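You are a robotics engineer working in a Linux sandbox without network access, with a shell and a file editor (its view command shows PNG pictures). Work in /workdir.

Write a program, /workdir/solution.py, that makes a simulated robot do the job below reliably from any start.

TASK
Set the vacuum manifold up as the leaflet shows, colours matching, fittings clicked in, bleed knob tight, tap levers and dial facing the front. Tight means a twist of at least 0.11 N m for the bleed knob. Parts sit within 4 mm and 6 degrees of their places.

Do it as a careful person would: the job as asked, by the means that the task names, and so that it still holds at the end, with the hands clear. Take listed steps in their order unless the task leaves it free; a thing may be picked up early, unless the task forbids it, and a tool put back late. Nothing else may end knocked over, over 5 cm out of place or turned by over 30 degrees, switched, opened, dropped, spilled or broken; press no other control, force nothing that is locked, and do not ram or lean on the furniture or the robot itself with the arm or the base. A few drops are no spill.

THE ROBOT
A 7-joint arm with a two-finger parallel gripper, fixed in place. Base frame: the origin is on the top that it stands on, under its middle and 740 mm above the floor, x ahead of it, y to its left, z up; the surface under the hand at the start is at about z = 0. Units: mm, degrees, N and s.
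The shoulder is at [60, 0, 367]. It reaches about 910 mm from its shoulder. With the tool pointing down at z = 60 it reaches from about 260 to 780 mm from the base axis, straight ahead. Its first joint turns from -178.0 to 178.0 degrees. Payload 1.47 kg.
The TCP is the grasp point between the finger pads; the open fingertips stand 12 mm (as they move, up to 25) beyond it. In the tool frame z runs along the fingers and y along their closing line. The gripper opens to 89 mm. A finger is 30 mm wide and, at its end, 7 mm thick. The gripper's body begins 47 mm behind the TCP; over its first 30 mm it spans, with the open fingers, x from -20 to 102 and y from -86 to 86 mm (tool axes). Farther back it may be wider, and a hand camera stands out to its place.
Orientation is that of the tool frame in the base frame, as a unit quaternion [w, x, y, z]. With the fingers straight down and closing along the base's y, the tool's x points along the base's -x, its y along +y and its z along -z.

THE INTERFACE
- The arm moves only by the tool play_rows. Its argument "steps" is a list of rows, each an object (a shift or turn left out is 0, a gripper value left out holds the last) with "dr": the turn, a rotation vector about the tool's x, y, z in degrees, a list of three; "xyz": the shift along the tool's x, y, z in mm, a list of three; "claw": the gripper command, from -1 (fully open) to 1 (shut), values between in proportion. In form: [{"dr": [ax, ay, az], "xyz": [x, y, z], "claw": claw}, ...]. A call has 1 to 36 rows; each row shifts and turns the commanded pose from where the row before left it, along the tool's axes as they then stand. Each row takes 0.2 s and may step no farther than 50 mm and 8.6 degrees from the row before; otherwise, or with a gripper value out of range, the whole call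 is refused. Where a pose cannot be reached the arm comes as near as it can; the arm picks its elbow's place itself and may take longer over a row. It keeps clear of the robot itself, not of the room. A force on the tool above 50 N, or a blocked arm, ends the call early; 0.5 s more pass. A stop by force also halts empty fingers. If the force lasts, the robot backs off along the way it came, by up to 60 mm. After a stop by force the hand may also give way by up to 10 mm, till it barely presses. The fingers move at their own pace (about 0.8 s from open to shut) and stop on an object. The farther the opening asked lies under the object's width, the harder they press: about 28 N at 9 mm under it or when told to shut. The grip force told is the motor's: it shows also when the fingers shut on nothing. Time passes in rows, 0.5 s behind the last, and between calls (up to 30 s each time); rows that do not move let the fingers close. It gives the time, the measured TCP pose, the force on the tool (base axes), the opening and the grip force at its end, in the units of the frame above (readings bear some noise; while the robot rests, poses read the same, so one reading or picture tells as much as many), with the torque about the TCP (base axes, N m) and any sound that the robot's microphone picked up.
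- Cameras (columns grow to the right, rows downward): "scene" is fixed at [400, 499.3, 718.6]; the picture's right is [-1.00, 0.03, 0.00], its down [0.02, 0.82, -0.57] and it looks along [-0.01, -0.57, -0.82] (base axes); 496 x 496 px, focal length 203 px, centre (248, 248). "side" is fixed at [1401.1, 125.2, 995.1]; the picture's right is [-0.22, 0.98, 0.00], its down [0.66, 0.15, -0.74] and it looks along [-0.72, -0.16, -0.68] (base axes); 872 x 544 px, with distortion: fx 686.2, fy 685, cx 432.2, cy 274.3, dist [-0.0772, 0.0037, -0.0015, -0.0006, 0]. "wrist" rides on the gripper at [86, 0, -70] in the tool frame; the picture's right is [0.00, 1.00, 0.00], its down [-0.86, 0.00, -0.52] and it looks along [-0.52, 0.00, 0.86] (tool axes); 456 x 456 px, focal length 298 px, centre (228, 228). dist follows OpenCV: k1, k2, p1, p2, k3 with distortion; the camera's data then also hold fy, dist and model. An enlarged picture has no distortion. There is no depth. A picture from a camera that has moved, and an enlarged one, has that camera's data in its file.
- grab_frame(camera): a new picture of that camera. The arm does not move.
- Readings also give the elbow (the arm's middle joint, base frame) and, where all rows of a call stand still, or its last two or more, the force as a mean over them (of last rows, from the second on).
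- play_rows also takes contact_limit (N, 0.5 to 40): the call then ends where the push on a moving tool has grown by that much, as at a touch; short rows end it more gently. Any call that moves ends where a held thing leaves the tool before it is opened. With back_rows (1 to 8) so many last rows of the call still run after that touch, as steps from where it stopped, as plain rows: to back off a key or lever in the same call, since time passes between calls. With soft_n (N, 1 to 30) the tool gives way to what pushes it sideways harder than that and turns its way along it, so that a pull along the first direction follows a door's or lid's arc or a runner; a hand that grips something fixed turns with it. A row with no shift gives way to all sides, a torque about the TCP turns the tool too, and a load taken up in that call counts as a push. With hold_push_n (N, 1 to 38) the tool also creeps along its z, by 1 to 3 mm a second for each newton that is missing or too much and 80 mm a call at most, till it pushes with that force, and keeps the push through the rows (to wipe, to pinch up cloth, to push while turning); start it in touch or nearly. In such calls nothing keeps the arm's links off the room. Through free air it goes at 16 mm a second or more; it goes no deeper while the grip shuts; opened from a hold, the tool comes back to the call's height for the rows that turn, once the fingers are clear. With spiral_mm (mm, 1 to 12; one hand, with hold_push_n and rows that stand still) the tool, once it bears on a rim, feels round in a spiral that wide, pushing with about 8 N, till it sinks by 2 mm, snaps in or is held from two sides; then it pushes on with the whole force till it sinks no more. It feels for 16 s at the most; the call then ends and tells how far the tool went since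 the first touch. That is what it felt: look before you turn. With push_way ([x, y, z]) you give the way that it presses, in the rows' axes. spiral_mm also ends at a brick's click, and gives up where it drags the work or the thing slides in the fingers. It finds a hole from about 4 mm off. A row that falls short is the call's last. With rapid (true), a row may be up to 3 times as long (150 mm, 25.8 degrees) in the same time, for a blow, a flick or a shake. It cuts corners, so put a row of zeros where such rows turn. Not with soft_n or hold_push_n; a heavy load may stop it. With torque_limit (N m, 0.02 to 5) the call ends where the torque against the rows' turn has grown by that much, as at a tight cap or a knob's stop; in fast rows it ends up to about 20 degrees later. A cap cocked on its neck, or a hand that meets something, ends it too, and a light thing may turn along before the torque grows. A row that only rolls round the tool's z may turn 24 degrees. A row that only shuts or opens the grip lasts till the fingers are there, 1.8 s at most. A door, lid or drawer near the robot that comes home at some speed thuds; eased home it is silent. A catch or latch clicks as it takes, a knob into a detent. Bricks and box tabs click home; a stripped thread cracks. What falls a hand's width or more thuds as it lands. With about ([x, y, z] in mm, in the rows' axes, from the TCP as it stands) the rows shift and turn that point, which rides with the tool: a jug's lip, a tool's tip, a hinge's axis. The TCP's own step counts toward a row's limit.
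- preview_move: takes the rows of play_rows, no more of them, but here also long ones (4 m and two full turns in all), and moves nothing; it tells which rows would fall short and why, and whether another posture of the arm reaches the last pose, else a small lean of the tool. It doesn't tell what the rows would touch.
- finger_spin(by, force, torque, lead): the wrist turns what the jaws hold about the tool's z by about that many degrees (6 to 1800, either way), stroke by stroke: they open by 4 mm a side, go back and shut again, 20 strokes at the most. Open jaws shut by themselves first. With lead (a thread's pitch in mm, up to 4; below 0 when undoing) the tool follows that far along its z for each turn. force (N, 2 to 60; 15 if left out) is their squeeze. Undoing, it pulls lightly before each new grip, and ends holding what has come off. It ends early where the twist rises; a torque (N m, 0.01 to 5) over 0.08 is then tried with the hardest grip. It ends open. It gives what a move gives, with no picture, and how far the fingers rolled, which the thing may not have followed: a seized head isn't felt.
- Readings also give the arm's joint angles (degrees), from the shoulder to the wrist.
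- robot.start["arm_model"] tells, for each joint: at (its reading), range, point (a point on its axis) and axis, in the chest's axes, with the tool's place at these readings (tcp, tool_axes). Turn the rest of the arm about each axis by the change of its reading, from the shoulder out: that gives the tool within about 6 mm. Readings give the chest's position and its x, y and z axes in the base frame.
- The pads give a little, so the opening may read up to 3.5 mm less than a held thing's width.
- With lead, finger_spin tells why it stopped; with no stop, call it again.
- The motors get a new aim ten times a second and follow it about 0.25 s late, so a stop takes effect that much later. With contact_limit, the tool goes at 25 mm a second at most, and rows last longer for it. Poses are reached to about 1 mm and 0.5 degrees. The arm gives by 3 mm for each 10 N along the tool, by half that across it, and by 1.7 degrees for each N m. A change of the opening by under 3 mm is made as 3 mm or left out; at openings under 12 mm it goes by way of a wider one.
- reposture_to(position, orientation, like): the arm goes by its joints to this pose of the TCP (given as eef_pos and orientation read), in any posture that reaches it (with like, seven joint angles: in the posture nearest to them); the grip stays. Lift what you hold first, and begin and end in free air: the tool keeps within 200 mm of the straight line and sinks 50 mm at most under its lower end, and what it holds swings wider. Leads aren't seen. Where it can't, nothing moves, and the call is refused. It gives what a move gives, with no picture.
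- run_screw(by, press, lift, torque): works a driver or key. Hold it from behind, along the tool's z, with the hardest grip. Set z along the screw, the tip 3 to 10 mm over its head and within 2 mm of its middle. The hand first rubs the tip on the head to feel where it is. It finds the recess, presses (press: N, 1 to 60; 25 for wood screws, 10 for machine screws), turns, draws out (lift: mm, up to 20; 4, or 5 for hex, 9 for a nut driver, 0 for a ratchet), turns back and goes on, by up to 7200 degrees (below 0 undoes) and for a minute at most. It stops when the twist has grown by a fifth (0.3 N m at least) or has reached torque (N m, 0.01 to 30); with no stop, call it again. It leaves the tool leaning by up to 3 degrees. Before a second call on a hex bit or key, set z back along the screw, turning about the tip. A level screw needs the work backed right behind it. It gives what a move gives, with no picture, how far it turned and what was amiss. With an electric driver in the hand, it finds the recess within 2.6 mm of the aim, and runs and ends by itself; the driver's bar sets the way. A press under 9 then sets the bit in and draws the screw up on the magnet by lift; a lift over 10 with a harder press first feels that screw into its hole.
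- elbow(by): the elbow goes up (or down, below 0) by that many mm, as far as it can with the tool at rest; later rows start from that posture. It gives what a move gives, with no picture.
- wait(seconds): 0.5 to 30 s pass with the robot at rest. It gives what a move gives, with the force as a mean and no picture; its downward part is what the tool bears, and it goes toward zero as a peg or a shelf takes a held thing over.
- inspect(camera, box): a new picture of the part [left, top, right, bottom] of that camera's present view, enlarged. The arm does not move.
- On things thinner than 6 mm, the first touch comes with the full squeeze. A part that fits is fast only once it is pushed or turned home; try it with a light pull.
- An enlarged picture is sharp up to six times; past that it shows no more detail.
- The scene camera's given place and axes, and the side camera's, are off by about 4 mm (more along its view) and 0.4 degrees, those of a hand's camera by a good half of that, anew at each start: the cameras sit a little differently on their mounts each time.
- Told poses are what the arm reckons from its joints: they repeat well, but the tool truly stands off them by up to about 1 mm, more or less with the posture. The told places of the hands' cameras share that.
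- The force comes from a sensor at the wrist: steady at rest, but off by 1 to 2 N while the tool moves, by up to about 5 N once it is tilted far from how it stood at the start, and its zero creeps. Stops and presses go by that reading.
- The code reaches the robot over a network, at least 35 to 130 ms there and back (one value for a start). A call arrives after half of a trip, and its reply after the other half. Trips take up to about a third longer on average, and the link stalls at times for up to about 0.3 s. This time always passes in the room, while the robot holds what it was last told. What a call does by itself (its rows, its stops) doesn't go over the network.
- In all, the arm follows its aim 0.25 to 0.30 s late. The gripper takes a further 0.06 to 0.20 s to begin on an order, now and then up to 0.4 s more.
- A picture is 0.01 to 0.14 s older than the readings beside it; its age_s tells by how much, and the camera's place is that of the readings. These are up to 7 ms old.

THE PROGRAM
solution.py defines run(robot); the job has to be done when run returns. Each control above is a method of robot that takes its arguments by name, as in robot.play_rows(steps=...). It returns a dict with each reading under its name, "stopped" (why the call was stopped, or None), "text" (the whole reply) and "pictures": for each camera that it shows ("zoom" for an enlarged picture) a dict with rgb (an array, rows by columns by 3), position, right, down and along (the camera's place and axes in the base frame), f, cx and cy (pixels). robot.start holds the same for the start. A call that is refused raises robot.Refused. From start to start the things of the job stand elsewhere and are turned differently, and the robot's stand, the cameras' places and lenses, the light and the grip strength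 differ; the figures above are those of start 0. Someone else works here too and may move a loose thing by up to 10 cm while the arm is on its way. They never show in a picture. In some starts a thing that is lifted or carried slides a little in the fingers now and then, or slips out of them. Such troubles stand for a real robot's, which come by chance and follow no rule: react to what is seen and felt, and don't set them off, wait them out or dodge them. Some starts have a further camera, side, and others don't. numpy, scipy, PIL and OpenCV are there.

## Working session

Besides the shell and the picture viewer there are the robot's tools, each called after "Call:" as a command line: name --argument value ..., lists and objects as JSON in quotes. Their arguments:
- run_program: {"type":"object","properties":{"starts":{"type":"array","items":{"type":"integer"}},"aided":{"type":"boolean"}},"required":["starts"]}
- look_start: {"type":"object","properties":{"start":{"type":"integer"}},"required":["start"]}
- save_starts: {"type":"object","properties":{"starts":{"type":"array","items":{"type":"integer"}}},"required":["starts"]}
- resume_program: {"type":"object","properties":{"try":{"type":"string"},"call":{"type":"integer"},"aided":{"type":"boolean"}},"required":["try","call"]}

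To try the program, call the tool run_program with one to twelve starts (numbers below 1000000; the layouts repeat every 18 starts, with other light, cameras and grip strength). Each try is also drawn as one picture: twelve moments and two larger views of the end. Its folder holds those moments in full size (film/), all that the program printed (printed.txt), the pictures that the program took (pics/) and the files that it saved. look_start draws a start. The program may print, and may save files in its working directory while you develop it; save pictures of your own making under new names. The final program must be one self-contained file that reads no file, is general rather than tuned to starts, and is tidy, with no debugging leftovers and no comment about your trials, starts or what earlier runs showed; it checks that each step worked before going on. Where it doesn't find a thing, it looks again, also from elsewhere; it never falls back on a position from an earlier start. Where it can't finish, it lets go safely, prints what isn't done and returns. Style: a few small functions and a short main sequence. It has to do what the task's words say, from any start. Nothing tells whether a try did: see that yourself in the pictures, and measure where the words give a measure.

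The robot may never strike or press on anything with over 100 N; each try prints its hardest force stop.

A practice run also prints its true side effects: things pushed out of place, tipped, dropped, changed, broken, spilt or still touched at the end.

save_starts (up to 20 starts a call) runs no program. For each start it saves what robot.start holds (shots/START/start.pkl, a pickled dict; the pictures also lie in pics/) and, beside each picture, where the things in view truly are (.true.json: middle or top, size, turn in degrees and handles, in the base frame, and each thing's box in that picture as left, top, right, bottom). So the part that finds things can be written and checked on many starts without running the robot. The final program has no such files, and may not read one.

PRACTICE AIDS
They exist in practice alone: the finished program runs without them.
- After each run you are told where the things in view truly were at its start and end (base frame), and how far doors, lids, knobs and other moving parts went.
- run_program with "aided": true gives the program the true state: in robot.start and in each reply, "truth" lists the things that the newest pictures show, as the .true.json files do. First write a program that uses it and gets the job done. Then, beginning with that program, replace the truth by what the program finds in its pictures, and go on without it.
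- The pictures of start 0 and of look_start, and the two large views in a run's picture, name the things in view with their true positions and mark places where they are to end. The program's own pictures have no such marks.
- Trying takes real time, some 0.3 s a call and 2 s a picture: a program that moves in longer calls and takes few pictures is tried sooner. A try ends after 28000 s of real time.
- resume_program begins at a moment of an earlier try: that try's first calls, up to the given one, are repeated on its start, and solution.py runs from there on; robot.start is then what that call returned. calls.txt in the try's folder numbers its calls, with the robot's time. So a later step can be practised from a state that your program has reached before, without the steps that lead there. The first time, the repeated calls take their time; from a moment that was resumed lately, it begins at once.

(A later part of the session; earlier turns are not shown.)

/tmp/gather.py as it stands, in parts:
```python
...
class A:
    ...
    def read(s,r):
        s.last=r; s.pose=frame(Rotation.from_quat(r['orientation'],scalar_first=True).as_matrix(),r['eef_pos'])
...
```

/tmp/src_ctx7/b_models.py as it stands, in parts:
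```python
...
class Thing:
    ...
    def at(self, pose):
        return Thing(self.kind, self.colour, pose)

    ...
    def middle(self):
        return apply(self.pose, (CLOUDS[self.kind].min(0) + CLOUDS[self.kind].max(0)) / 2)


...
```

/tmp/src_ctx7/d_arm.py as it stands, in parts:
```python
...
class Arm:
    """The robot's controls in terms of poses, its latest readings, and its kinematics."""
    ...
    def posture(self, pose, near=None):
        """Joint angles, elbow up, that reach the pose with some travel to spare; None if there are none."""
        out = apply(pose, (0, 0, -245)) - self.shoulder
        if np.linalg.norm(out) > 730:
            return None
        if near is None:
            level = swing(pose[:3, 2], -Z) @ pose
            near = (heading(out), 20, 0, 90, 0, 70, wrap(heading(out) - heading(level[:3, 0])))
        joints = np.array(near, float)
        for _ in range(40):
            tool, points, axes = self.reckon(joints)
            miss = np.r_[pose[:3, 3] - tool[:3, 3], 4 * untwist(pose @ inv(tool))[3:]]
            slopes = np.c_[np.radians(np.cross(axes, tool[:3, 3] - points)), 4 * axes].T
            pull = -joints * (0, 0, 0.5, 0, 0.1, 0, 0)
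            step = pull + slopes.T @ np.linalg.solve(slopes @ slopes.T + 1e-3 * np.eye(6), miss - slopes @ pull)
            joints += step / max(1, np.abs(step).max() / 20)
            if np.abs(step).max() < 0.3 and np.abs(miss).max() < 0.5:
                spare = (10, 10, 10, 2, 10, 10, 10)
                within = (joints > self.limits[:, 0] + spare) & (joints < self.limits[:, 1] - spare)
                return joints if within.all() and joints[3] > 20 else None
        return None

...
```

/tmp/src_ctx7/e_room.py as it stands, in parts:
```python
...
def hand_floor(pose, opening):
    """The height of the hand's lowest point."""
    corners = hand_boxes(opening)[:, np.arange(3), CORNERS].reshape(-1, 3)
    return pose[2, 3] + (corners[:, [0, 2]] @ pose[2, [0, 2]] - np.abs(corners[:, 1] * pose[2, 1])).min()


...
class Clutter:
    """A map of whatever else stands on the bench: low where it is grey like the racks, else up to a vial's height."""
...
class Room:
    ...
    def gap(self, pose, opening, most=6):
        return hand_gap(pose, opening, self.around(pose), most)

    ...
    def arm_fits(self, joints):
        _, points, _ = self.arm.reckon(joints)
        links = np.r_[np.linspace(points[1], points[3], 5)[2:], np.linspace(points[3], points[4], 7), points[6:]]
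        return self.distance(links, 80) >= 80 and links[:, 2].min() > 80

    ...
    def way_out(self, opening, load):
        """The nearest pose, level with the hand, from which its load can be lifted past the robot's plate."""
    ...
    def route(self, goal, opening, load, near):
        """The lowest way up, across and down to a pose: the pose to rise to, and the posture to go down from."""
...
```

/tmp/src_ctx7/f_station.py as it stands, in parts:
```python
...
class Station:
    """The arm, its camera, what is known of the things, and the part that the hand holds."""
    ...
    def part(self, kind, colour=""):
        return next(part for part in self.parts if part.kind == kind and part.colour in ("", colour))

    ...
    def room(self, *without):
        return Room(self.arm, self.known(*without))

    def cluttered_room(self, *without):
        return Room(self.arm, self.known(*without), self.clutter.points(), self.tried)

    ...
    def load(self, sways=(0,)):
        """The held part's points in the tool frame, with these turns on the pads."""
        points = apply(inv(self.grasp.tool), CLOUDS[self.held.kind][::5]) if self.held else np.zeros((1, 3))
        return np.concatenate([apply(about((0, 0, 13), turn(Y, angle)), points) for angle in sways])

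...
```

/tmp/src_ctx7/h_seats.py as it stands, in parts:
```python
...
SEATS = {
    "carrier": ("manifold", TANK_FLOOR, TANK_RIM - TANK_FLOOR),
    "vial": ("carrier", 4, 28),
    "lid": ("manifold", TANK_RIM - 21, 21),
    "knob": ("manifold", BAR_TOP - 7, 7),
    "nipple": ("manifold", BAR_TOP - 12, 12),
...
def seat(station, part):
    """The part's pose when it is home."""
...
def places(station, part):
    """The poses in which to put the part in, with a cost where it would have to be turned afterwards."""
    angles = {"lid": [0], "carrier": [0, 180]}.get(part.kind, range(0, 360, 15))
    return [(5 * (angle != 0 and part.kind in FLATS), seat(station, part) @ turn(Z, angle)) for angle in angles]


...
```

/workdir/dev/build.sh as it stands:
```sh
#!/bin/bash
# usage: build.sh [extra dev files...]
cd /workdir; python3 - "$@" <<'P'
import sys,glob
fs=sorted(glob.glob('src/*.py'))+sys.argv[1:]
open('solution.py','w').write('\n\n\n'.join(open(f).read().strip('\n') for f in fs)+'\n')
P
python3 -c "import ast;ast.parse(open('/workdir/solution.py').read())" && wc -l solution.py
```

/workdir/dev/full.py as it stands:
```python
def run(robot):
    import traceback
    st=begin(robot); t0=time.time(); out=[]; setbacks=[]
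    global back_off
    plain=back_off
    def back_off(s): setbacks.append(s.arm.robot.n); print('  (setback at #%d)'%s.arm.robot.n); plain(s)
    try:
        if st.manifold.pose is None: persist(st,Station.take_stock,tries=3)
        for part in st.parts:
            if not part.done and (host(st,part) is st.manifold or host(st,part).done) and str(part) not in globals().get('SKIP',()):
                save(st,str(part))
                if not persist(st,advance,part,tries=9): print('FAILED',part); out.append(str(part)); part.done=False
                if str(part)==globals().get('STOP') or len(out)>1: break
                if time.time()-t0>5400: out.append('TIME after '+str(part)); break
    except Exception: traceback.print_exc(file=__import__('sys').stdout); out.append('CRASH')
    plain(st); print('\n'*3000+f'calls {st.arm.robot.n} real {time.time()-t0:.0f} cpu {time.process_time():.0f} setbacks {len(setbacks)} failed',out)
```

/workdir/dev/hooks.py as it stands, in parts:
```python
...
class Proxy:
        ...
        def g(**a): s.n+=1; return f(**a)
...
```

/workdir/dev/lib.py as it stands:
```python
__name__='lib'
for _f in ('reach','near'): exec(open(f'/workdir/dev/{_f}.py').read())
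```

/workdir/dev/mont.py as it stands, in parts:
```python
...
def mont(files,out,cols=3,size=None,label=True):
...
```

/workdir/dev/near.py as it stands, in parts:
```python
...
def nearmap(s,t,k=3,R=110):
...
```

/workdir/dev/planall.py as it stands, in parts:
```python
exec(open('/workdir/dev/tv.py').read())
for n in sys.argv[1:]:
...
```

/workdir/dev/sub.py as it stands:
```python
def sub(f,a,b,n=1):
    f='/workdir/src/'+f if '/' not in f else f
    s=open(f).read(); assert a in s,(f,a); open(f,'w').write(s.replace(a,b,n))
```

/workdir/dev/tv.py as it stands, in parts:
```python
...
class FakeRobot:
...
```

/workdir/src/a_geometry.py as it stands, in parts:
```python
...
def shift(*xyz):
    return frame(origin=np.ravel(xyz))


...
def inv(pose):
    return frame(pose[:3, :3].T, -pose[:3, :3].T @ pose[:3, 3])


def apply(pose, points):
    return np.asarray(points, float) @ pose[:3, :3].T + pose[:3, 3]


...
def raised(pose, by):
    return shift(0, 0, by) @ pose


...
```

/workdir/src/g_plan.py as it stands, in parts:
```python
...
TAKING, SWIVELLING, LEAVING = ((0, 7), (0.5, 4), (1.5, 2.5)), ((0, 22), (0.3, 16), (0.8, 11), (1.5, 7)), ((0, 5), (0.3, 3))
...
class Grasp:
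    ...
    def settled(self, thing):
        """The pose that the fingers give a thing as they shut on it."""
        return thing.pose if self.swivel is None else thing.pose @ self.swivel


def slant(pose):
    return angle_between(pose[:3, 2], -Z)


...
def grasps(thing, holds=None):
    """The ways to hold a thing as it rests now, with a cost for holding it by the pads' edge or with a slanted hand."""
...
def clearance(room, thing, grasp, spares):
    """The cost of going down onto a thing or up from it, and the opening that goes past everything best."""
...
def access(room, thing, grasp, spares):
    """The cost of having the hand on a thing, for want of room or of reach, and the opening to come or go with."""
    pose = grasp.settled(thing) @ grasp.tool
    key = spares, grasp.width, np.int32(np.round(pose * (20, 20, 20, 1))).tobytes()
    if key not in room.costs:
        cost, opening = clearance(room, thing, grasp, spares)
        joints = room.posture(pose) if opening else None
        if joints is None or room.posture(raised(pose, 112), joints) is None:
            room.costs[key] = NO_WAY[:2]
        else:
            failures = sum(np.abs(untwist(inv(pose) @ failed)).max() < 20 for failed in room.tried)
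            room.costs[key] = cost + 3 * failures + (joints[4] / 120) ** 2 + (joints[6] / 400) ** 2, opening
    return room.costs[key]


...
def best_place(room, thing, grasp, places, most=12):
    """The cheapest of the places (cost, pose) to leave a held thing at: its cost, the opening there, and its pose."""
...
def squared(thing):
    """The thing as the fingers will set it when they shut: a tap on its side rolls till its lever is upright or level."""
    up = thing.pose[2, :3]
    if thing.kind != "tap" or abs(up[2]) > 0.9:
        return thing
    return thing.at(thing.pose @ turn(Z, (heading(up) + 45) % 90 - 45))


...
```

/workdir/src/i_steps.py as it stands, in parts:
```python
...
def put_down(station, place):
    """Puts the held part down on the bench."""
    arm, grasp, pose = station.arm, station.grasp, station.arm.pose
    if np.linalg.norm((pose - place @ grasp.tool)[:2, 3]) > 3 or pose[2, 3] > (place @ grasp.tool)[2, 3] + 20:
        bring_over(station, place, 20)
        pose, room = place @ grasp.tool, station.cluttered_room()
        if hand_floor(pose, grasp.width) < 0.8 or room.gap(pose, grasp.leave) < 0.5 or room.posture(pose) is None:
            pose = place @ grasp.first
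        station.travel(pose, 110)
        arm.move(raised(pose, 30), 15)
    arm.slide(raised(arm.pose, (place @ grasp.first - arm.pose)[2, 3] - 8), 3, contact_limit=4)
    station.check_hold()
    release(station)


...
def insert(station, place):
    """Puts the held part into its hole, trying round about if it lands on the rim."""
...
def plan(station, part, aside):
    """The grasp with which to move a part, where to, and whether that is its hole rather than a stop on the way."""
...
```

```bash
cd /workdir; cat > /tmp/e.py <<'E'
import sys,re; sys.path.insert(0,'/workdir/dev')
from sub import sub
G='/workdir/src/g_plan.py'; I='/workdir/src/i_steps.py'; D='/workdir/src/d_arm.py'
sub(D,'''        for _ in range(40):
            tool, points''','''        for count in range(40):
            tool, points''')
sub(D,'pull = -joints * (0, 0, 0.5, 0, 0.1, 0, 0)','pull = -joints * (0, 0, 0.5, 0, 0.1, 0, 0) * max(0, 1 - count / 20)')
sub(G,'''            room.costs[key] = cost + 3 * failures + (joints[4] / 120) ** 2 + (joints[6] / 400) ** 2, opening''',
'''            strain = np.array([joints[4] / 120, min(joints[5] - 30, 0) / 40, joints[6] / 400])
            room.costs[key] = cost + 3 * failures + strain @ strain, opening''')
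sub(I,'''        pose, room = place @ grasp.tool, station.cluttered_room()
        if hand_floor(pose, grasp.width) < 0.8 or room.gap(pose, grasp.leave) < 0.5 or room.posture(pose) is None:
            pose = place @ grasp.first
''','''        fits = access(station.cluttered_room(), station.held.at(place), grasp, LEAVING)[1]
        pose = place @ (grasp.tool if fits else grasp.first)
''')
E
python3 /tmp/e.py; grep -n -B3 -A3 "no clear way" runs/038_start0/printed.txt | cut -c1-140; ls runs/038_start0 | grep -E "cartridge.*pkl"; (OMP_NUM_THREADS=1 timeout 550 python3 -u dev/planall.py 5 14 1 2 > /tmp/pa1.txt 2>&1 & OMP_NUM_THREADS=1 timeout 550 python3 -u dev/planall.py 8 11 13 15 9 10 > /tmp/pa2.txt 2>&1; wait); cat /tmp/pa1.txt /tmp/pa2.txt
```

```text
210-  host lid [ 0.5 -0.1 -0. ] lik 0.74 2
211-green cartridge #1245 direct slants 30 60 w 17.4 31.4 lik 0.90 at [366.  22.   9.]
212-    hover lik 0.81 shown 1.00
213:Trying again: there is no clear way to go.
214-  (setback at #1256)
215-  host lid [-0.4 -0.   0. ] lik 0.75 2
216-green cartridge #1283 DETOUR slants 0 0 w 17.4 31.4 lik 0.89 at [363.  25.   8.]
--
240-  host lid [-0.1 -0.3  0. ] lik 0.67 2
241-blue cartridge #1411 direct slants 30 60 w 17.4 31.4 lik 0.89 at [ 303. -180.    9.]
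242-    hover lik 0.73 shown 1.00
243:Trying again: there is no clear way to go.
244-  (setback at #1422)
245-  host lid [ 0.1  0.1 -0. ] lik 0.67 2
246-blue cartridge #1450 direct slants 46 45 w 17.4 31.4 lik 0.90 at [ 300. -182.    9.]
k1083_hover_red_cartridge.pkl
k1094_held_red_cartridge.pkl
k1116_seen_red_cartridge.pkl
k1142_seen_red_cartridge.pkl
k1170_hover_yellow_cartridge.pkl
k1182_held_yellow_cartridge.pkl
k1203_seen_yellow_cartridge.pkl
k1226_seen_yellow_cartridge.pkl
k1252_hover_green_cartridge.pkl
k1289_hover_green_cartridge.pkl
k1299_held_green_cartridge.pkl
k1331_hover_green_cartridge.pkl
k1342_held_green_cartridge.pkl
k1363_seen_green_cartridge.pkl
k1386_seen_green_cartridge.pkl
k1418_hover_blue_cartridge.pkl
k1454_hover_blue_cartridge.pkl
k1465_held_blue_cartridge.pkl
k1485_seen_blue_cartridge.pkl
k1508_seen_blue_cartridge.pkl
state_1053_red_cartridge.pkl
state_1094_red_cartridge_over.pkl
state_1142_yellow_cartridge.pkl
state_1182_yellow_cartridge_over.pkl
state_1226_green_cartridge.pkl
state_1342_green_cartridge_over.pkl
state_1386_blue_cartridge.pkl
state_1465_blue_cartridge_over.pkl
== 5 95s rvial: DETOUR(direct 7.6) 1.5 w19 sl 30/30 23s; nipp: DETOUR(direct inf) 13.0 w16 SW50 sl 0/0 7s; rcart:  6.0 w17 sl 30/60 2s; ycart: DETOUR(direct inf) 4.8 w17 sl 0/0 25s; bcart: DETOUR(direct inf) 4.5 w17 sl 8/8 15s
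== 14 51s rvial NONE 3s; nipp:  4.9 w9 sl 38/52 2s; ycart: DETOUR(direct 6.4) 7.2 w74 sl 8/8 21s; gcart:  5.0 w17 sl 31/58 1s; bcart:  4.7 w17 sl 38/52 1s
== 1 43s lid:  4.2 w58 sl 0/0 2s; nipp:  5.9 w9 sl 53/38 1s; gaug: DETOUR(direct inf) 9.2 w40 sl 8/8 9s; btap: DETOUR(direct 11.3) 12.3 w13 sl 0/0 5s
== 2 68s rvial: DETOUR(direct 7.6) 1.5 w19 sl 30/30 19s; gaug: DETOUR(direct inf) 10.8 w40 sl 8/8 7s; btap:  9.2 w22 sl 52/38 0s; rcart: DETOUR(direct 7.1) 4.6 w17 sl 0/0 19s; gcart:  5.1 w17 sl 30/60 3s; bcart:  4.4 w17 sl 45/55 2s
== 8 61s nipp: DETOUR(direct inf) 8.5 w47 sl 30/30 11s; gtap: DETOUR(direct inf) 10.5 w15 sl 8/8 5s; ycart: DETOUR(direct 6.8) 4.7 w17 sl 0/0 21s; bcart:  4.4 w17 sl 30/60 1s
== 11 86s lid: DETOUR(direct 9.2) 9.2 w14 sl 30/30 3s; nipp: DETOUR(direct inf) 5.2 w16 sl 0/0 6s; gaug:  9.2 w40 sl 38/52 1s; ytap: DETOUR(direct inf) 8.3 w36 sl 0/0 4s; rcart: DETOUR(direct 10.2) 6.8 w17 sl 31/31 14s; ycart: DETOUR(direct inf) 4.9 w17 sl 15/15 12s; gcart: DETOUR(direct inf) 3.9 w17 sl 0/0 12s; bcart: DETOUR(direct inf) 4.5 w17 sl 8/8 15s
== 13 52s nipp:  5.2 w9 sl 46/45 1s; gaug: DETOUR(direct inf) 10.1 w40 sl 0/0 7s; btap: DETOUR(direct inf) 8.3 w36 sl 5/0 4s; bcart: DETOUR(direct inf) 5.0 w17 sl 10/10 17s
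== 15 81s nipp: DETOUR(direct inf) 6.0 w9 sl 8/8 8s; ycart: DETOUR(direct inf) 7.8 w74 sl 0/0 14s; gcart: DETOUR(direct 6.5) 6.5 w17 sl 13/13 19s; bcart: DETOUR(direct inf) 5.3 w17 sl 8/8 17s
== 9 45s lid: DETOUR(direct 7.3) 7.3 w14 sl 0/0 2s; nipp: DETOUR(direct inf) 5.5 w16 sl 8/8 7s; gaug:  9.3 w40 sl 38/52 1s; rcart:  4.6 w17 sl 45/45 1s; ycart: DETOUR(direct inf) 6.1 w74 sl 0/0 13s; gcart:  5.1 w17 sl 38/53 2s; bcart:  4.4 w17 sl 39/51 1s
== 10 61s nipp: DETOUR(direct inf) 5.7 w16 sl 8/8 7s; gaug: DETOUR(direct inf) 8.9 w40 sl 0/0 7s; ycart: DETOUR(direct inf) 4.3 w17 sl 8/8 13s; gcart:  4.8 w17 sl 46/45 1s; bcart: DETOUR(direct 7.0) 5.0 w17 sl 8/8 15s
```

```bash
cd /workdir; cat > dev/routes.py <<'E'
"for each part of a layout: plan as live, then check that the routes exist"
exec(open('/workdir/dev/lib.py').read())
def goto(s,pose,above):
    near=s.arm.posture(pose); goal=raised(pose,above)
    up,over=s.room().route(goal,s.arm.width,s.load((0,12,-12)),near)
    s.arm.joints=s.arm.posture(goal,over); s.arm.pose=goal
    assert s.arm.joints is not None,'down ik'
def emulate(s,t):
    out=[]
    for _ in range(4):
        t.pose=squared(t).pose; g,place,direct=plan(s,t,False)
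        if g is None: return out+['NONE']
        out.append(('' if direct else 'det ')+'w%.0f %.0f/%.0f'%(g.width,slant(g.settled(t)@g.tool),slant(place@g.tool))+('' if g.swivel is None else ' SW'))
        try:
            stage='hover'; pose=g.settled(t)@g.tool; s.arm.width=g.wide; goto(s,pose,max(50,95-hand_floor(pose,g.wide)))
            t.pose,g.swivel=g.settled(t),None; s.held,s.grasp=t,g; s.arm.width=g.width; s.arm.pose=raised(pose,15); s.arm.joints=s.arm.posture(s.arm.pose,s.arm.joints)
            stage='out'; way=s.cluttered_room().way_out(g.width,s.load()); s.arm.pose=way; s.arm.joints=s.arm.posture(way,s.arm.joints)
            stage='carry'; goto(s,place@g.tool,max((SEATS[t.kind][2] if direct else 20)+30,110-place[2,3]))
        except (Setback,AssertionError) as e: out.append(f'FAIL {stage} {e}'); s.held=None; return out
        s.held=None; t.pose=place
        if direct: return out
        t.detours+=1
    return out
def layout(n):
    s=Station(FakeRobot(n)); P=pickle.load(open(f'/tmp/poses{n}.pkl','rb'))
    for t,p in zip(s.things,P): t.pose=p
    s.clutter=Clutter(s.manifold.pose); s.clutter.taken=pickle.load(open(f'/tmp/clut{n}.pkl','rb')); return s
if 'routes' in sys.argv[0]:
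  for n in sys.argv[1:]:
    s=layout(n); res=[]; T0=time.time()
    for t in s.parts:
        if t.pose is not None:
            s.arm=Arm(FakeRobot(n)); o=emulate(s,t)
            if len(o)>1 or 'NONE' in o: res.append(f'{t.colour[:1]}{t.kind[:4]}: '+', '.join(o))
        t.pose=seat(s,t); t.done=True
    print('==',n,'%.0fs'%(time.time()-T0),'; '.join(res),flush=True)
E
(OMP_NUM_THREADS=1 timeout 570 python3 -u dev/routes.py 0 1 2 3 4 5 6 7 8 > /tmp/pa1.txt 2>&1 & OMP_NUM_THREADS=1 timeout 570 python3 -u dev/routes.py 14 9 10 11 12 13 15 16 17 > /tmp/pa2.txt 2>&1; wait); cat /tmp/pa1.txt /tmp/pa2.txt
```

```text
== 0 41s nipp: det w47 8/8, w9 52/38
== 1 56s gaug: det w40 8/8, w40 52/38; btap: det w13 0/0, w15 38/52
== 2 73s rvial: det w19 30/30, w19 0/0; gaug: det w40 8/8, w40 52/38; rcart: det w17 0/0, w17 60/30
== 3 99s yvial: det w19 30/30, w19 8/8; ycart: det w17 15/27, w17 60/30; gcart: det w17 15/26, w17 60/30; bcart: det w17 8/8, w17 60/30
Traceback (most recent call last):
  File "/workdir/dev/routes.py", line 30, in <module>
    s=layout(n); res=[]; T0=time.time()
  File "/workdir/dev/routes.py", line 25, in layout
    s=Station(FakeRobot(n)); P=pickle.load(open(f'/tmp/poses{n}.pkl','rb'))
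                                           ~~~~^^^^^^^^^^^^^^^^^^^^^^^^^^^
FileNotFoundError: [Errno 2] No such file or directory: '/tmp/poses4.pkl'
== 14 68s rvial: NONE; ycart: det w74 8/8, w17 60/30
== 9 55s nipp: det w16 8/8, w9 52/38; ycart: det w74 0/0, w17 60/30
== 10 76s nipp: det w16 8/8, w9 52/38; gaug: det w40 0/0, w40 52/38; ycart: det w17 8/8, w17 60/30; bcart: det w17 8/8, w17 60/30
== 11 99s nipp: det w16 0/0, w9 52/38; ytap: det w36 0/0, w22 60/30; rcart: det w17 31/31, w17 60/30; ycart: det w17 15/15, w17 52/38; gcart: det w17 0/0, w17 60/30; bcart: det w17 8/8, w17 60/30
Traceback (most recent call last):
  File "/workdir/dev/routes.py", line 30, in <module>
    s=layout(n); res=[]; T0=time.time()
  File "/workdir/dev/routes.py", line 25, in layout
    s=Station(FakeRobot(n)); P=pickle.load(open(f'/tmp/poses{n}.pkl','rb'))
                                           ~~~~^^^^^^^^^^^^^^^^^^^^^^^^^^^
FileNotFoundError: [Errno 2] No such file or directory: '/tmp/poses12.pkl'
```

```bash
cd /workdir; cat > /tmp/t.py <<'E'
exec(open('/workdir/dev/routes.py').read())
s=layout(14); s.parts[0].pose=seat(s,s.parts[0]); t=s.part('vial','red'); why(s,t); print(apply(inv(s.manifold.pose),t.middle()))
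room=s.cluttered_room(t); n=0
for c,g in sorted(grasps(t),key=lambda o:o[0]):
    pose=t.pose@g.tool
    if clearance(room,t,g,TAKING)[1] and s.arm.posture(pose) is not None and n<15:
        n+=1; j=s.arm.posture(pose); j2=s.arm.posture(raised(pose,112),j); print('%.1f'%c,slant(pose).round(),j.round(),room.arm_fits(j),None if j2 is None else (j2.round(),room.arm_fits(j2)), best_place(room,t,g,places(s,t))[:2])
mont([nearmap(s,t,2,150)],'/tmp/m.png',1,600)
E
rm /tmp/m.png; OMP_NUM_THREADS=1 python3 /tmp/t.py
```

```text
red vial [-137. -179.    9.] r 266 axis vs radial 119 {('blocked', 18.6): 419, ('arm', 18.6): 4, ('ik', 18.6): 15, ('OK', 18.6): 2, ('blocked', 61): 377, ('ik', 61): 4, ('arm', 61): 3, ('OK', 61): 12}
[272.18 252.15   9.28]
2.9 31.0 [-111.   22.   -7.  156.  -76.   30.  -26.] False (array([-114.,  -10.,    1.,  165.,  -48.,   43.,  -57.]), np.True_) (inf, None)
2.9 31.0 [-111.   22.   -7.  156.  -76.   30.  154.] False (array([-114.,  -10.,    1.,  165.,  -48.,   43.,  123.]), np.True_) (inf, None)
2.9 8.0 [-128.   21.   -9.  160.  -17.    5.  -19.] False (array([-135.,  -10.,   -1.,  164.,   -9.,   32.,  -27.]), np.False_) (inf, None)
2.9 8.0 [-131.   21.   -7.  160.  -14.    6.  -15.] False (array([-135.,   -9.,   -0.,  164.,   -7.,   33.,  -21.]), np.False_) (inf, None)
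3.0 8.0 [-133.   21.   -5.  161.  -10.    6.  -11.] True (array([-136.,  -10.,   -0.,  164.,   -5.,   33.,  -16.]), np.True_) (inf, None)
3.0 8.0 [-129.   21.   -9.  161.  -18.    5.  -19.] True (array([-135.,  -10.,   -0.,  165.,   -9.,   32.,  -28.]), np.True_) (inf, None)
3.0 8.0 [-131.   21.   -7.  161.  -14.    6.  -15.] True (array([-136.,  -10.,   -0.,  164.,   -7.,   33.,  -22.]), np.True_) (inf, None)
3.0 39.0 [-103.   24.   -7.  154.  -76.   37.  -19.] False (array([-107.,   -6.,   -0.,  164.,  -54.,   49.,  -46.]), np.True_) (inf, None)
3.0 39.0 [-103.   24.   -7.  154.  -76.   37.  161.] False (array([-107.,   -6.,   -0.,  164.,  -54.,   49.,  134.]), np.True_) (inf, None)
3.1 8.0 [-131.   21.   -7.  161.  -15.    6.  -15.] True (array([-136.,  -10.,   -0.,  164.,   -7.,   33.,  -22.]), np.True_) (inf, None)
3.1 8.0 [-129.   21.   -9.  161.  -18.    5.  -19.] True (array([-135.,  -10.,   -1.,  165.,   -9.,   33.,  -28.]), np.True_) (inf, None)
3.1 8.0 [-133.   21.   -5.  161.  -10.    6.  -11.] True (array([-136.,  -10.,   -0.,  164.,   -5.,   34.,  -16.]), np.True_) (inf, None)
3.1 8.0 [-129.   21.  -10.  162.  -19.    4.  -19.] True (array([-136.,  -11.,   -1.,  166.,   -9.,   32.,  -28.]), np.True_) (inf, None)
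3.1 8.0 [-133.   21.   -5.  162.  -11.    5.  -10.] True (array([-137.,  -11.,   -0.,  165.,   -5.,   33.,  -16.]), np.True_) (inf, None)
3.1 8.0 [-131.   21.   -8.  162.  -15.    5.  -15.] True (array([-136.,  -11.,   -0.,  165.,   -7.,   33.,  -22.]), np.True_) (inf, None)
```

View /tmp/m.png

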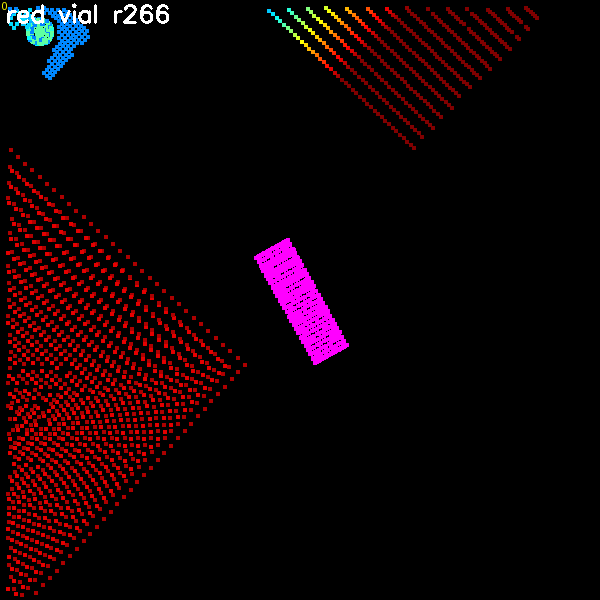

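```bash
cd /workdir; python3 -c "
import json;T=json.load(open('dev/truth.json'))
for k,v in T['14'].items(): print(k,v['centre'])"; ls -la /tmp/poses14.pkl; grep -l "poses" /tmp/t*.py dev/*.py | head -20
```

```text
vial carrier [253.0, -760.0, 38.0]
manifold lid [167.0, -653.0, 22.0]
red vial [-116.0, -185.0, 30.0]
yellow vial [301.0, -12.0, 30.0]
green vial [24.0, -343.0, 30.0]
blue vial [258.0, -587.0, 30.0]
red tap [58.0, -191.0, 28.0]
red cartridge [338.0, -381.0, 9.0]
yellow tap [110.0, -192.0, 28.0]
yellow cartridge [292.0, -180.0, 9.0]
green tap [162.0, -193.0, 28.0]
green cartridge [259.0, -22.0, 9.0]
blue tap [214.0, -194.0, 28.0]
blue cartridge [255.0, -213.0, 9.0]
brass hose nipple [294.0, -344.0, 8.0]
small dial gauge [378.0, -518.0, 11.0]
-rw-r--r-- 1 agent agent 3322 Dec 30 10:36 /tmp/poses14.pkl
/tmp/t11.py
dev/hooks.py
dev/planall.py
dev/routes.py
dev/scene.py
dev/surv.py
dev/survey.py
dev/tv.py
```

```bash
cd /workdir; cat > /tmp/t.py <<'E'
exec(open('/workdir/dev/routes.py').read())
s=layout(14); s.parts[0].pose=seat(s,s.parts[0]); s.parts[0].done=True; t=s.part('vial','red'); t.pose=shift(-116,-185,0); why(s,t); print(emulate(s,t))
E
OMP_NUM_THREADS=1 python3 /tmp/t.py; dev/build.sh dev/hooks.py dev/full.py
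```

```text
red vial [-116. -185.   30.] r 255 axis vs radial 134 {('OK', 18.6): 158, ('blocked', 18.6): 3635, ('arm', 18.6): 30, ('ik', 18.6): 203, ('rise', 18.6): 30}
['w19 0/0']
1855 solution.py
```

Call:
run_program --starts '[1,2,5,8,9,11,13,14]'

```text
start 1: the program ran to its end; ended at 2457 s after 1545 calls; force stops 1, the hardest at 50 N; side effects: none; picture: runs/040_start1/film.png
truly, at the start (base frame, mm): vial carrier middle [268.0, 253.0, 38.0], turned 51.0 degrees; manifold lid middle [293.0, 132.0, 22.0], turned 48.0 degrees; red vial middle [520.0, 61.0, 30.0], turned -35.0 degrees; yellow vial middle [793.0, -235.0, 30.0], turned 6.0 degrees; green vial middle [570.0, 14.0, 30.0], turned -136.0 degrees; blue vial middle [320.0, -213.0, 30.0], turned -61.0 degrees; red tap middle [620.0, -186.0, 28.0], turned -41.0 degrees; red cartridge middle [382.0, -157.0, 9.0], turned 108.0 degrees; yellow tap middle [585.0, -225.0, 28.0], turned -41.0 degrees; yellow cartridge middle [449.0, -157.0, 9.0], turned 161.0 degrees; green tap middle [551.0, -264.0, 28.0], turned -41.0 degrees; green cartridge middle [743.0, -125.0, 9.0], turned -84.0 degrees; blue tap middle [520.0, -338.0, 11.0], turned 88.0 degrees; blue cartridge middle [451.0, -269.0, 9.0], turned 74.0 degrees; brass hose nipple middle [423.0, 143.0, 8.0], turned -117.0 degrees; small dial gauge middle [284.0, -99.0, 11.0], turned -111.0 degrees
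truly, at the end (base frame, mm): vial carrier middle [445.0, 21.0, 55.0], turned -45.0 degrees; manifold lid middle [445.0, 22.0, 99.0], turned -46.0 degrees; red vial middle [388.0, 78.0, 51.0], turned -10.0 degrees; yellow vial middle [419.0, 47.0, 51.0], turned -78.0 degrees; green vial middle [470.0, -4.0, 51.0], turned -95.0 degrees; blue vial middle [501.0, -36.0, 51.0], turned 33.0 degrees; red tap middle [385.0, 76.0, 130.0], turned -47.0 degrees; red cartridge middle [389.0, 80.0, 175.0], turned 53.0 degrees; yellow tap middle [416.0, 45.0, 130.0], turned -45.0 degrees; yellow cartridge middle [420.0, 48.0, 175.0], turned -31.0 degrees; green tap middle [466.0, -7.0, 130.0], turned -46.0 degrees; green cartridge middle [470.0, -3.0, 175.0], turned 28.0 degrees; blue tap middle [497.0, -38.0, 130.0], turned -46.0 degrees; blue cartridge middle [500.0, -35.0, 175.0], turned 44.0 degrees; brass hose nipple middle [354.0, 23.0, 45.0], turned -126.0 degrees; small dial gauge middle [401.0, -23.0, 53.0], turned 153.0 degrees









































































































































































































































































































































































































































































































































































































































































































































































































































































































































































































































































































































































































































































































































































































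

































































































































































































































































































































































































































































































































































































































































































































































































































































































































































































































































































































calls 1545 real 2708 cpu 191 setbacks 6 failed ['gauge']

start 2: the program ran to its end; ended at 2423 s after 1540 calls; force stops 1, the hardest at 53 N; side effects: none; picture: runs/040_start2/film.png
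truly, at the start (base frame, mm): vial carrier middle [87.0, 299.0, 38.0], turned 90.0 degrees; manifold lid middle [213.0, 279.0, 22.0], turned 90.0 degrees; red vial middle [802.0, 267.0, 30.0], turned 94.0 degrees; yellow vial middle [388.0, 436.0, 30.0], turned -166.0 degrees; green vial middle [632.0, 421.0, 30.0], turned -87.0 degrees; blue vial middle [534.0, 413.0, 30.0], turned 101.0 degrees; red tap middle [658.0, 337.0, 28.0], turned -2.0 degrees; red cartridge middle [518.0, 125.0, 8.0], turned 123.0 degrees; yellow tap middle [656.0, 285.0, 28.0], turned -2.0 degrees; yellow cartridge middle [775.0, 431.0, 9.0], turned 17.0 degrees; green tap middle [654.0, 233.0, 28.0], turned -2.0 degrees; green cartridge middle [571.0, 100.0, 8.0], turned -108.0 degrees; blue tap middle [618.0, 162.0, 7.0], turned 94.0 degrees; blue cartridge middle [702.0, 138.0, 14.0], turned -68.0 degrees; brass hose nipple middle [400.0, 132.0, 8.0], turned 63.0 degrees; small dial gauge middle [470.0, 424.0, 11.0], turned 61.0 degrees
truly, at the end (base frame, mm): vial carrier middle [401.0, 332.0, 55.0], turned 180.0 degrees; manifold lid middle [399.0, 332.0, 99.0], turned 0.0 degrees; red vial middle [320.0, 332.0, 51.0], turned 23.0 degrees; yellow vial middle [364.0, 331.0, 51.0], turned -128.0 degrees; green vial middle [437.0, 332.0, 51.0], turned -24.0 degrees; blue vial middle [481.0, 331.0, 51.0], turned 141.0 degrees; red tap middle [319.0, 327.0, 130.0], turned -1.0 degrees; red cartridge middle [319.0, 332.0, 175.0], turned 82.0 degrees; yellow tap middle [363.0, 327.0, 130.0], turned 0.0 degrees; yellow cartridge middle [363.0, 332.0, 175.0], turned 60.0 degrees; green tap middle [435.0, 327.0, 130.0], turned 1.0 degrees; green cartridge middle [435.0, 332.0,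 175.0], turned 69.0 degrees; blue tap middle [479.0, 327.0, 130.0], turned -2.0 degrees; blue cartridge middle [479.0, 331.0, 175.0], turned 67.0 degrees; brass hose nipple middle [334.0, 267.0, 45.0], turned 180.0 degrees; small dial gauge middle [400.0, 266.0, 53.0], turned 0.0 degrees






























































































































































































































































































































































































































































































































































































































































































































































































































































































































































































































































































































































































































































































































































































































































































































































































































































































































































































































































































































































































































































































































































































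



















































































































































































































































































































































calls 1540 real 2702 cpu 234 setbacks 1 failed []

start 5: the program ran to its end; ended at 2564 s after 1597 calls; force stops 1, the hardest at 50 N; side effects: none; picture: runs/040_start5/film.png
truly, at the start (base frame, mm): vial carrier middle [255.0, 30.0, 38.0], turned 47.0 degrees; manifold lid middle [382.0, 48.0, 22.0], turned 44.0 degrees; red vial middle [761.0, -402.0, 30.0], turned 36.0 degrees; yellow vial middle [740.0, -155.0, 30.0], turned -141.0 degrees; green vial middle [590.0, -453.0, 30.0], turned -10.0 degrees; blue vial middle [600.0, -38.0, 30.0], turned 60.0 degrees; red tap middle [749.0, -232.0, 28.0], turned -43.0 degrees; red cartridge middle [440.0, -318.0, 9.0], turned -46.0 degrees; yellow tap middle [714.0, -270.0, 28.0], turned -43.0 degrees; yellow cartridge middle [656.0, -39.0, 9.0], turned 177.0 degrees; green tap middle [679.0, -308.0, 28.0], turned -43.0 degrees; green cartridge middle [552.0, -453.0, 9.0], turned -146.0 degrees; blue tap middle [643.0, -346.0, 28.0], turned -43.0 degrees; blue cartridge middle [693.0, -104.0, 9.0], turned 164.0 degrees; brass hose nipple middle [686.0, -71.0, 8.0], turned 48.0 degrees; small dial gauge middle [421.0, -367.0, 11.0], turned -23.0 degrees
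truly, at the end (base frame, mm): vial carrier middle [551.0, -85.0, 55.0], turned -45.0 degrees; manifold lid middle [553.0, -84.0, 99.0], turned -45.0 degrees; red vial middle [494.0, -27.0, 51.0], turned 112.0 degrees; yellow vial middle [525.0, -59.0, 51.0], turned -92.0 degrees; green vial middle [575.0, -110.0, 51.0], turned 77.0 degrees; blue vial middle [607.0, -142.0, 51.0], turned 69.0 degrees; red tap middle [494.0, -31.0, 130.0], turned -44.0 degrees; red cartridge middle [497.0, -27.0, 175.0], turned 37.0 degrees; yellow tap middle [524.0, -62.0, 130.0], turned -45.0 degrees; yellow cartridge middle [528.0, -58.0, 175.0], turned 37.0 degrees; green tap middle [575.0, -113.0, 130.0], turned -45.0 degrees; green cartridge middle [578.0, -110.0, 175.0], turned 44.0 degrees; blue tap middle [606.0, -145.0, 130.0], turned -45.0 degrees; blue cartridge middle [609.0, -141.0, 175.0], turned -158.0 degrees; brass hose nipple middle [460.0, -83.0, 45.0], turned -106.0 degrees; small dial gauge middle [507.0, -129.0, 53.0], turned -45.0 degrees






















































































































































































































































































































































































































































































































































































































































































































































































































































































































































































































































































































































































































































































































































































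



























































































































































































































































































































































































































































































































































































































































































































































































































































































































































































































































































































































calls 1597 real 2993 cpu 285 setbacks 2 failed []

start 8: the program ran to its end; ended at 2280 s after 1504 calls; force stops 2, the hardest at 50 N; side effects: none; picture: runs/040_start8/film.png
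truly, at the start (base frame, mm): vial carrier middle [680.0, 463.0, 38.0], turned -52.0 degrees; manifold lid middle [622.0, 353.0, 22.0], turned -49.0 degrees; red vial middle [279.0, -164.0, 30.0], turned -149.0 degrees; yellow vial middle [478.0, 464.0, 30.0], turned -101.0 degrees; green vial middle [438.0, -25.0, 30.0], turned 14.0 degrees; blue vial middle [553.0, 90.0, 30.0], turned 160.0 degrees; red tap middle [360.0, 1.0, 28.0], turned -135.0 degrees; red cartridge middle [444.0, 441.0, 9.0], turned -101.0 degrees; yellow tap middle [323.0, 38.0, 28.0], turned -135.0 degrees; yellow cartridge middle [346.0, -118.0, 9.0], turned 169.0 degrees; green tap middle [269.0, 44.0, 11.0], turned 139.0 degrees; green cartridge middle [278.0, 238.0, 9.0], turned 148.0 degrees; blue tap middle [250.0, 112.0, 28.0], turned -135.0 degrees; blue cartridge middle [229.0, 191.0, 9.0], turned 115.0 degrees; brass hose nipple middle [637.0, 204.0, 8.0], turned -49.0 degrees; small dial gauge middle [319.0, 279.0, 11.0], turned 168.0 degrees
truly, at the end (base frame, mm): vial carrier middle [516.0, 188.0, 55.0], turned -135.0 degrees; manifold lid middle [517.0, 188.0, 99.0], turned -135.0 degrees; red vial middle [574.0, 244.0, 51.0], turned -157.0 degrees; yellow vial middle [542.0, 212.0, 51.0], turned 161.0 degrees; green vial middle [491.0, 162.0, 51.0], turned -24.0 degrees; blue vial middle [460.0, 132.0, 51.0], turned 127.0 degrees; red tap middle [570.0, 248.0, 130.0], turned -135.0 degrees; red cartridge middle [573.0, 245.0, 175.0], turned 90.0 degrees; yellow tap middle [539.0, 217.0, 130.0], turned -136.0 degrees; yellow cartridge middle [542.0, 213.0, 175.0], turned -97.0 degrees; green tap middle [488.0, 166.0, 130.0], turned -135.0 degrees; green cartridge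 middle [491.0, 163.0, 175.0], turned -75.0 degrees; blue tap middle [457.0, 135.0, 130.0], turned -136.0 degrees; blue cartridge middle [460.0, 132.0, 175.0], turned -44.0 degrees; brass hose nipple middle [518.0, 282.0, 45.0], turned 90.0 degrees; small dial gauge middle [471.0, 235.0, 53.0], turned -134.0 degrees


































































































































































































































































































































































































































































































































































































































































































































































































































































































































































































































































































































































































































































































































































































































































































































































































































































































































































































































































































































































































































































































































































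















































































































































































































































































































































































calls 1504 real 2612 cpu 201 setbacks 1 failed []

start 9: the program ran to its end; ended at 2287 s after 1486 calls; force stops 1, the hardest at 50 N; side effects: none; picture: runs/040_start9/film.png
truly, at the start (base frame, mm): vial carrier middle [65.0, 320.0, 38.0], turned 103.0 degrees; manifold lid middle [168.0, 248.0, 22.0], turned 89.0 degrees; red vial middle [430.0, 356.0, 30.0], turned -109.0 degrees; yellow vial middle [661.0, 449.0, 30.0], turned 155.0 degrees; green vial middle [487.0, 354.0, 30.0], turned -31.0 degrees; blue vial middle [501.0, 96.0, 30.0], turned 64.0 degrees; red tap middle [612.0, 295.0, 28.0], turned 0.0 degrees; red cartridge middle [714.0, 206.0, 9.0], turned 66.0 degrees; yellow tap middle [611.0, 243.0, 28.0], turned 0.0 degrees; yellow cartridge middle [703.0, 268.0, 9.0], turned -94.0 degrees; green tap middle [611.0, 191.0, 28.0], turned 0.0 degrees; green cartridge middle [373.0, 99.0, 9.0], turned 1.0 degrees; blue tap middle [610.0, 139.0, 28.0], turned 0.0 degrees; blue cartridge middle [757.0, 169.0, 9.0], turned -77.0 degrees; brass hose nipple middle [236.0, 123.0, 8.0], turned 139.0 degrees; small dial gauge middle [458.0, 23.0, 11.0], turned -45.0 degrees
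truly, at the end (base frame, mm): vial carrier middle [349.0, 281.0, 55.0], turned -180.0 degrees; manifold lid middle [348.0, 280.0, 99.0], turned -1.0 degrees; red vial middle [268.0, 281.0, 51.0], turned -67.0 degrees; yellow vial middle [312.0, 280.0, 51.0], turned 41.0 degrees; green vial middle [384.0, 281.0, 51.0], turned 21.0 degrees; blue vial middle [428.0, 282.0, 51.0], turned 160.0 degrees; red tap middle [268.0, 277.0, 130.0], turned -1.0 degrees; red cartridge middle [268.0, 282.0, 175.0], turned 21.0 degrees; yellow tap middle [312.0, 276.0, 130.0], turned -1.0 degrees; yellow cartridge middle [312.0, 281.0, 175.0], turned 112.0 degrees; green tap middle [384.0, 275.0, 130.0], turned -1.0 degrees; green cartridge middle [384.0, 279.0, 175.0], turned -16.0 degrees; blue tap middle [428.0, 274.0, 130.0], turned -1.0 degrees; blue cartridge middle [428.0, 279.0, 175.0], turned 105.0 degrees; brass hose nipple middle [283.0, 217.0, 45.0], turned -72.0 degrees; small dial gauge middle [349.0, 216.0, 53.0], turned 0.0 degrees



































































































































































































































































































































































































































































































































































































































































































































































































































































































































































































































































































































































































































































































































































































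














































































































































































































































































































































































































































































































































































































































































































































































































































































































































































































































































































































calls 1486 real 2595 cpu 201 setbacks 0 failed []

start 11: the program ran to its end; ended at 2650 s after 1681 calls; force stops 0; side effects: none; picture: runs/040_start11/film.png
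truly, at the start (base frame, mm): vial carrier middle [44.0, 384.0, 38.0], turned 94.0 degrees; manifold lid middle [165.0, 217.0, 22.0], turned 91.0 degrees; red vial middle [366.0, 378.0, 30.0], turned -54.0 degrees; yellow vial middle [583.0, 103.0, 30.0], turned 18.0 degrees; green vial middle [738.0, 143.0, 30.0], turned 108.0 degrees; blue vial middle [460.0, 30.0, 30.0], turned 7.0 degrees; red tap middle [603.0, 313.0, 28.0], turned 2.0 degrees; red cartridge middle [474.0, 357.0, 9.0], turned -7.0 degrees; yellow tap middle [575.0, 264.0, 7.0], turned 172.0 degrees; yellow cartridge middle [761.0, 274.0, 9.0], turned 154.0 degrees; green tap middle [607.0, 209.0, 28.0], turned 2.0 degrees; green cartridge middle [628.0, 388.0, 9.0], turned -143.0 degrees; blue tap middle [608.0, 157.0, 28.0], turned 2.0 degrees; blue cartridge middle [716.0, 298.0, 9.0], turned -77.0 degrees; brass hose nipple middle [394.0, 81.0, 8.0], turned -149.0 degrees; small dial gauge middle [523.0, 29.0, 11.0], turned -128.0 degrees
truly, at the end (base frame, mm): vial carrier middle [350.0, 282.0, 55.0], turned 0.0 degrees; manifold lid middle [348.0, 282.0, 99.0], turned 0.0 degrees; red vial middle [271.0, 282.0, 51.0], turned -26.0 degrees; yellow vial middle [314.0, 281.0, 51.0], turned 106.0 degrees; green vial middle [387.0, 282.0, 51.0], turned -179.0 degrees; blue vial middle [430.0, 282.0, 51.0], turned 95.0 degrees; red tap middle [268.0, 277.0, 130.0], turned -1.0 degrees; red cartridge middle [268.0, 282.0, 175.0], turned 112.0 degrees; yellow tap middle [312.0, 277.0, 130.0], turned -1.0 degrees; yellow cartridge middle [312.0, 282.0, 175.0], turned 97.0 degrees; green tap middle [385.0, 277.0, 130.0], turned 1.0 degrees; green cartridge middle [384.0, 282.0, 175.0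], turned 83.0 degrees; blue tap middle [428.0, 278.0, 130.0], turned 0.0 degrees; blue cartridge middle [428.0, 282.0, 175.0], turned 38.0 degrees; brass hose nipple middle [284.0, 216.0, 45.0], turned -143.0 degrees; small dial gauge middle [350.0, 217.0, 53.0], turned 0.0 degrees




































































































































































































































































































































































































































































































































































































































































































































































































































































































































































































































































































































































































































































































































































































































































































































































































































































































































































































































































































































































































































































































































































































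













































































































































































































































































































































calls 1681 real 2967 cpu 250 setbacks 1 failed []

start 13: the program ran to its end; ended at 2453 s after 1607 calls; force stops 0; side effects: none; picture: runs/040_start13/film.png
truly, at the start (base frame, mm): vial carrier middle [212.0, 137.0, 38.0], turned 36.0 degrees; manifold lid middle [295.0, 89.0, 22.0], turned 47.0 degrees; red vial middle [409.0, 83.0, 30.0], turned 86.0 degrees; yellow vial middle [692.0, -333.0, 30.0], turned 43.0 degrees; green vial middle [754.0, -360.0, 30.0], turned 62.0 degrees; blue vial middle [590.0, -51.0, 30.0], turned 177.0 degrees; red tap middle [658.0, -178.0, 28.0], turned -43.0 degrees; red cartridge middle [772.0, -197.0, 9.0], turned -12.0 degrees; yellow tap middle [623.0, -217.0, 28.0], turned -43.0 degrees; yellow cartridge middle [412.0, -272.0, 9.0], turned 57.0 degrees; green tap middle [588.0, -255.0, 28.0], turned -43.0 degrees; green cartridge middle [498.0, -417.0, 8.0], turned 109.0 degrees; blue tap middle [528.0, -322.0, 7.0], turned 48.0 degrees; blue cartridge middle [747.0, -272.0, 9.0], turned 76.0 degrees; brass hose nipple middle [442.0, -227.0, 8.0], turned 78.0 degrees; small dial gauge middle [534.0, -1.0, 11.0], turned -43.0 degrees
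truly, at the end (base frame, mm): vial carrier middle [446.0, -48.0, 55.0], turned 135.0 degrees; manifold lid middle [447.0, -48.0, 99.0], turned -45.0 degrees; red vial middle [390.0, 9.0, 51.0], turned 102.0 degrees; yellow vial middle [421.0, -22.0, 51.0], turned -163.0 degrees; green vial middle [471.0, -73.0, 51.0], turned -47.0 degrees; blue vial middle [501.0, -105.0, 51.0], turned -127.0 degrees; red tap middle [387.0, 5.0, 130.0], turned -45.0 degrees; red cartridge middle [391.0, 9.0, 175.0], turned 30.0 degrees; yellow tap middle [419.0, -26.0, 130.0], turned -45.0 degrees; yellow cartridge middle [422.0, -23.0, 175.0], turned 30.0 degrees; green tap middle [469.0, -77.0, 130.0], turned -45.0 degrees; green cartridge middle [473.0, -73.0, 175.0], turned -81.0 degrees; blue tap middle [501.0, -108.0, 130.0], turned -44.0 degrees; blue cartridge middle [503.0, -104.0, 175.0], turned 9.0 degrees; brass hose nipple middle [354.0, -47.0, 45.0], turned -105.0 degrees; small dial gauge middle [401.0, -94.0, 53.0], turned -45.0 degrees






























































































































































































































































































































































































































































































































































































































































































































































































































































































































































































































































































































































































































































































































































































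



















































































































































































































































































































































































































































































































































































































































































































































































































































































































































































































































































































































calls 1607 real 2725 cpu 239 setbacks 5 failed []

start 14: the program ran to its end; ended at 2611 s after 2008 calls; force stops 1, the hardest at 50 N; side effects: none; picture: runs/040_start14/film.png
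truly, at the start (base frame, mm): vial carrier middle [253.0, -760.0, 38.0], turned -179.0 degrees; manifold lid middle [167.0, -653.0, 22.0], turned 177.0 degrees; red vial middle [-116.0, -185.0, 30.0], turned 43.0 degrees; yellow vial middle [301.0, -12.0, 30.0], turned 153.0 degrees; green vial middle [24.0, -343.0, 30.0], turned 138.0 degrees; blue vial middle [258.0, -587.0, 30.0], turned 41.0 degrees; red tap middle [58.0, -191.0, 28.0], turned 89.0 degrees; red cartridge middle [338.0, -381.0, 9.0], turned 77.0 degrees; yellow tap middle [110.0, -192.0, 28.0], turned 89.0 degrees; yellow cartridge middle [292.0, -180.0, 9.0], turned 95.0 degrees; green tap middle [162.0, -193.0, 28.0], turned 89.0 degrees; green cartridge middle [259.0, -22.0, 9.0], turned 57.0 degrees; blue tap middle [214.0, -194.0, 28.0], turned 89.0 degrees; blue cartridge middle [255.0, -213.0, 9.0], turned -119.0 degrees; brass hose nipple middle [294.0, -344.0, 8.0], turned 156.0 degrees; small dial gauge middle [378.0, -518.0, 11.0], turned 166.0 degrees
truly, at the end (base frame, mm): vial carrier middle [121.0, -448.0, 55.0], turned 90.0 degrees; manifold lid middle [118.0, -449.0, 99.0], turned 90.0 degrees; red vial middle [121.0, -528.0, 51.0], turned 170.0 degrees; yellow vial middle [301.0, -12.0, 30.0], turned 153.0 degrees; green vial middle [121.0, -412.0, 51.0], turned -95.0 degrees; blue vial middle [121.0, -368.0, 51.0], turned 116.0 degrees; red tap middle [123.0, -529.0, 130.0], turned 90.0 degrees; red cartridge middle [118.0, -529.0, 175.0], turned -151.0 degrees; yellow tap middle [123.0, -485.0, 130.0], turned 89.0 degrees; yellow cartridge middle [118.0, -485.0, 175.0], turned 129.0 degrees; green tap middle [123.0, -413.0, 130.0], turned 90.0 degrees; green cartridge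 middle [118.0, -413.0, 175.0], turned -7.0 degrees; blue tap middle [123.0, -369.0, 130.0], turned 90.0 degrees; blue cartridge middle [118.0, -368.0, 175.0], turned 0.0 degrees; brass hose nipple middle [183.0, -516.0, 45.0], turned -45.0 degrees; small dial gauge middle [183.0, -450.0, 53.0], turned 90.0 degrees



































































































































































































































































































































































































































































































































































































































































































































































































































































































































































































































































































































































































































































































































































































































































































































































































































































































































































































































































































































































































































































































































































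
































































































































































































































































































































































calls 2008 real 2888 cpu 224 setbacks 11 failed ['yellow vial']
```

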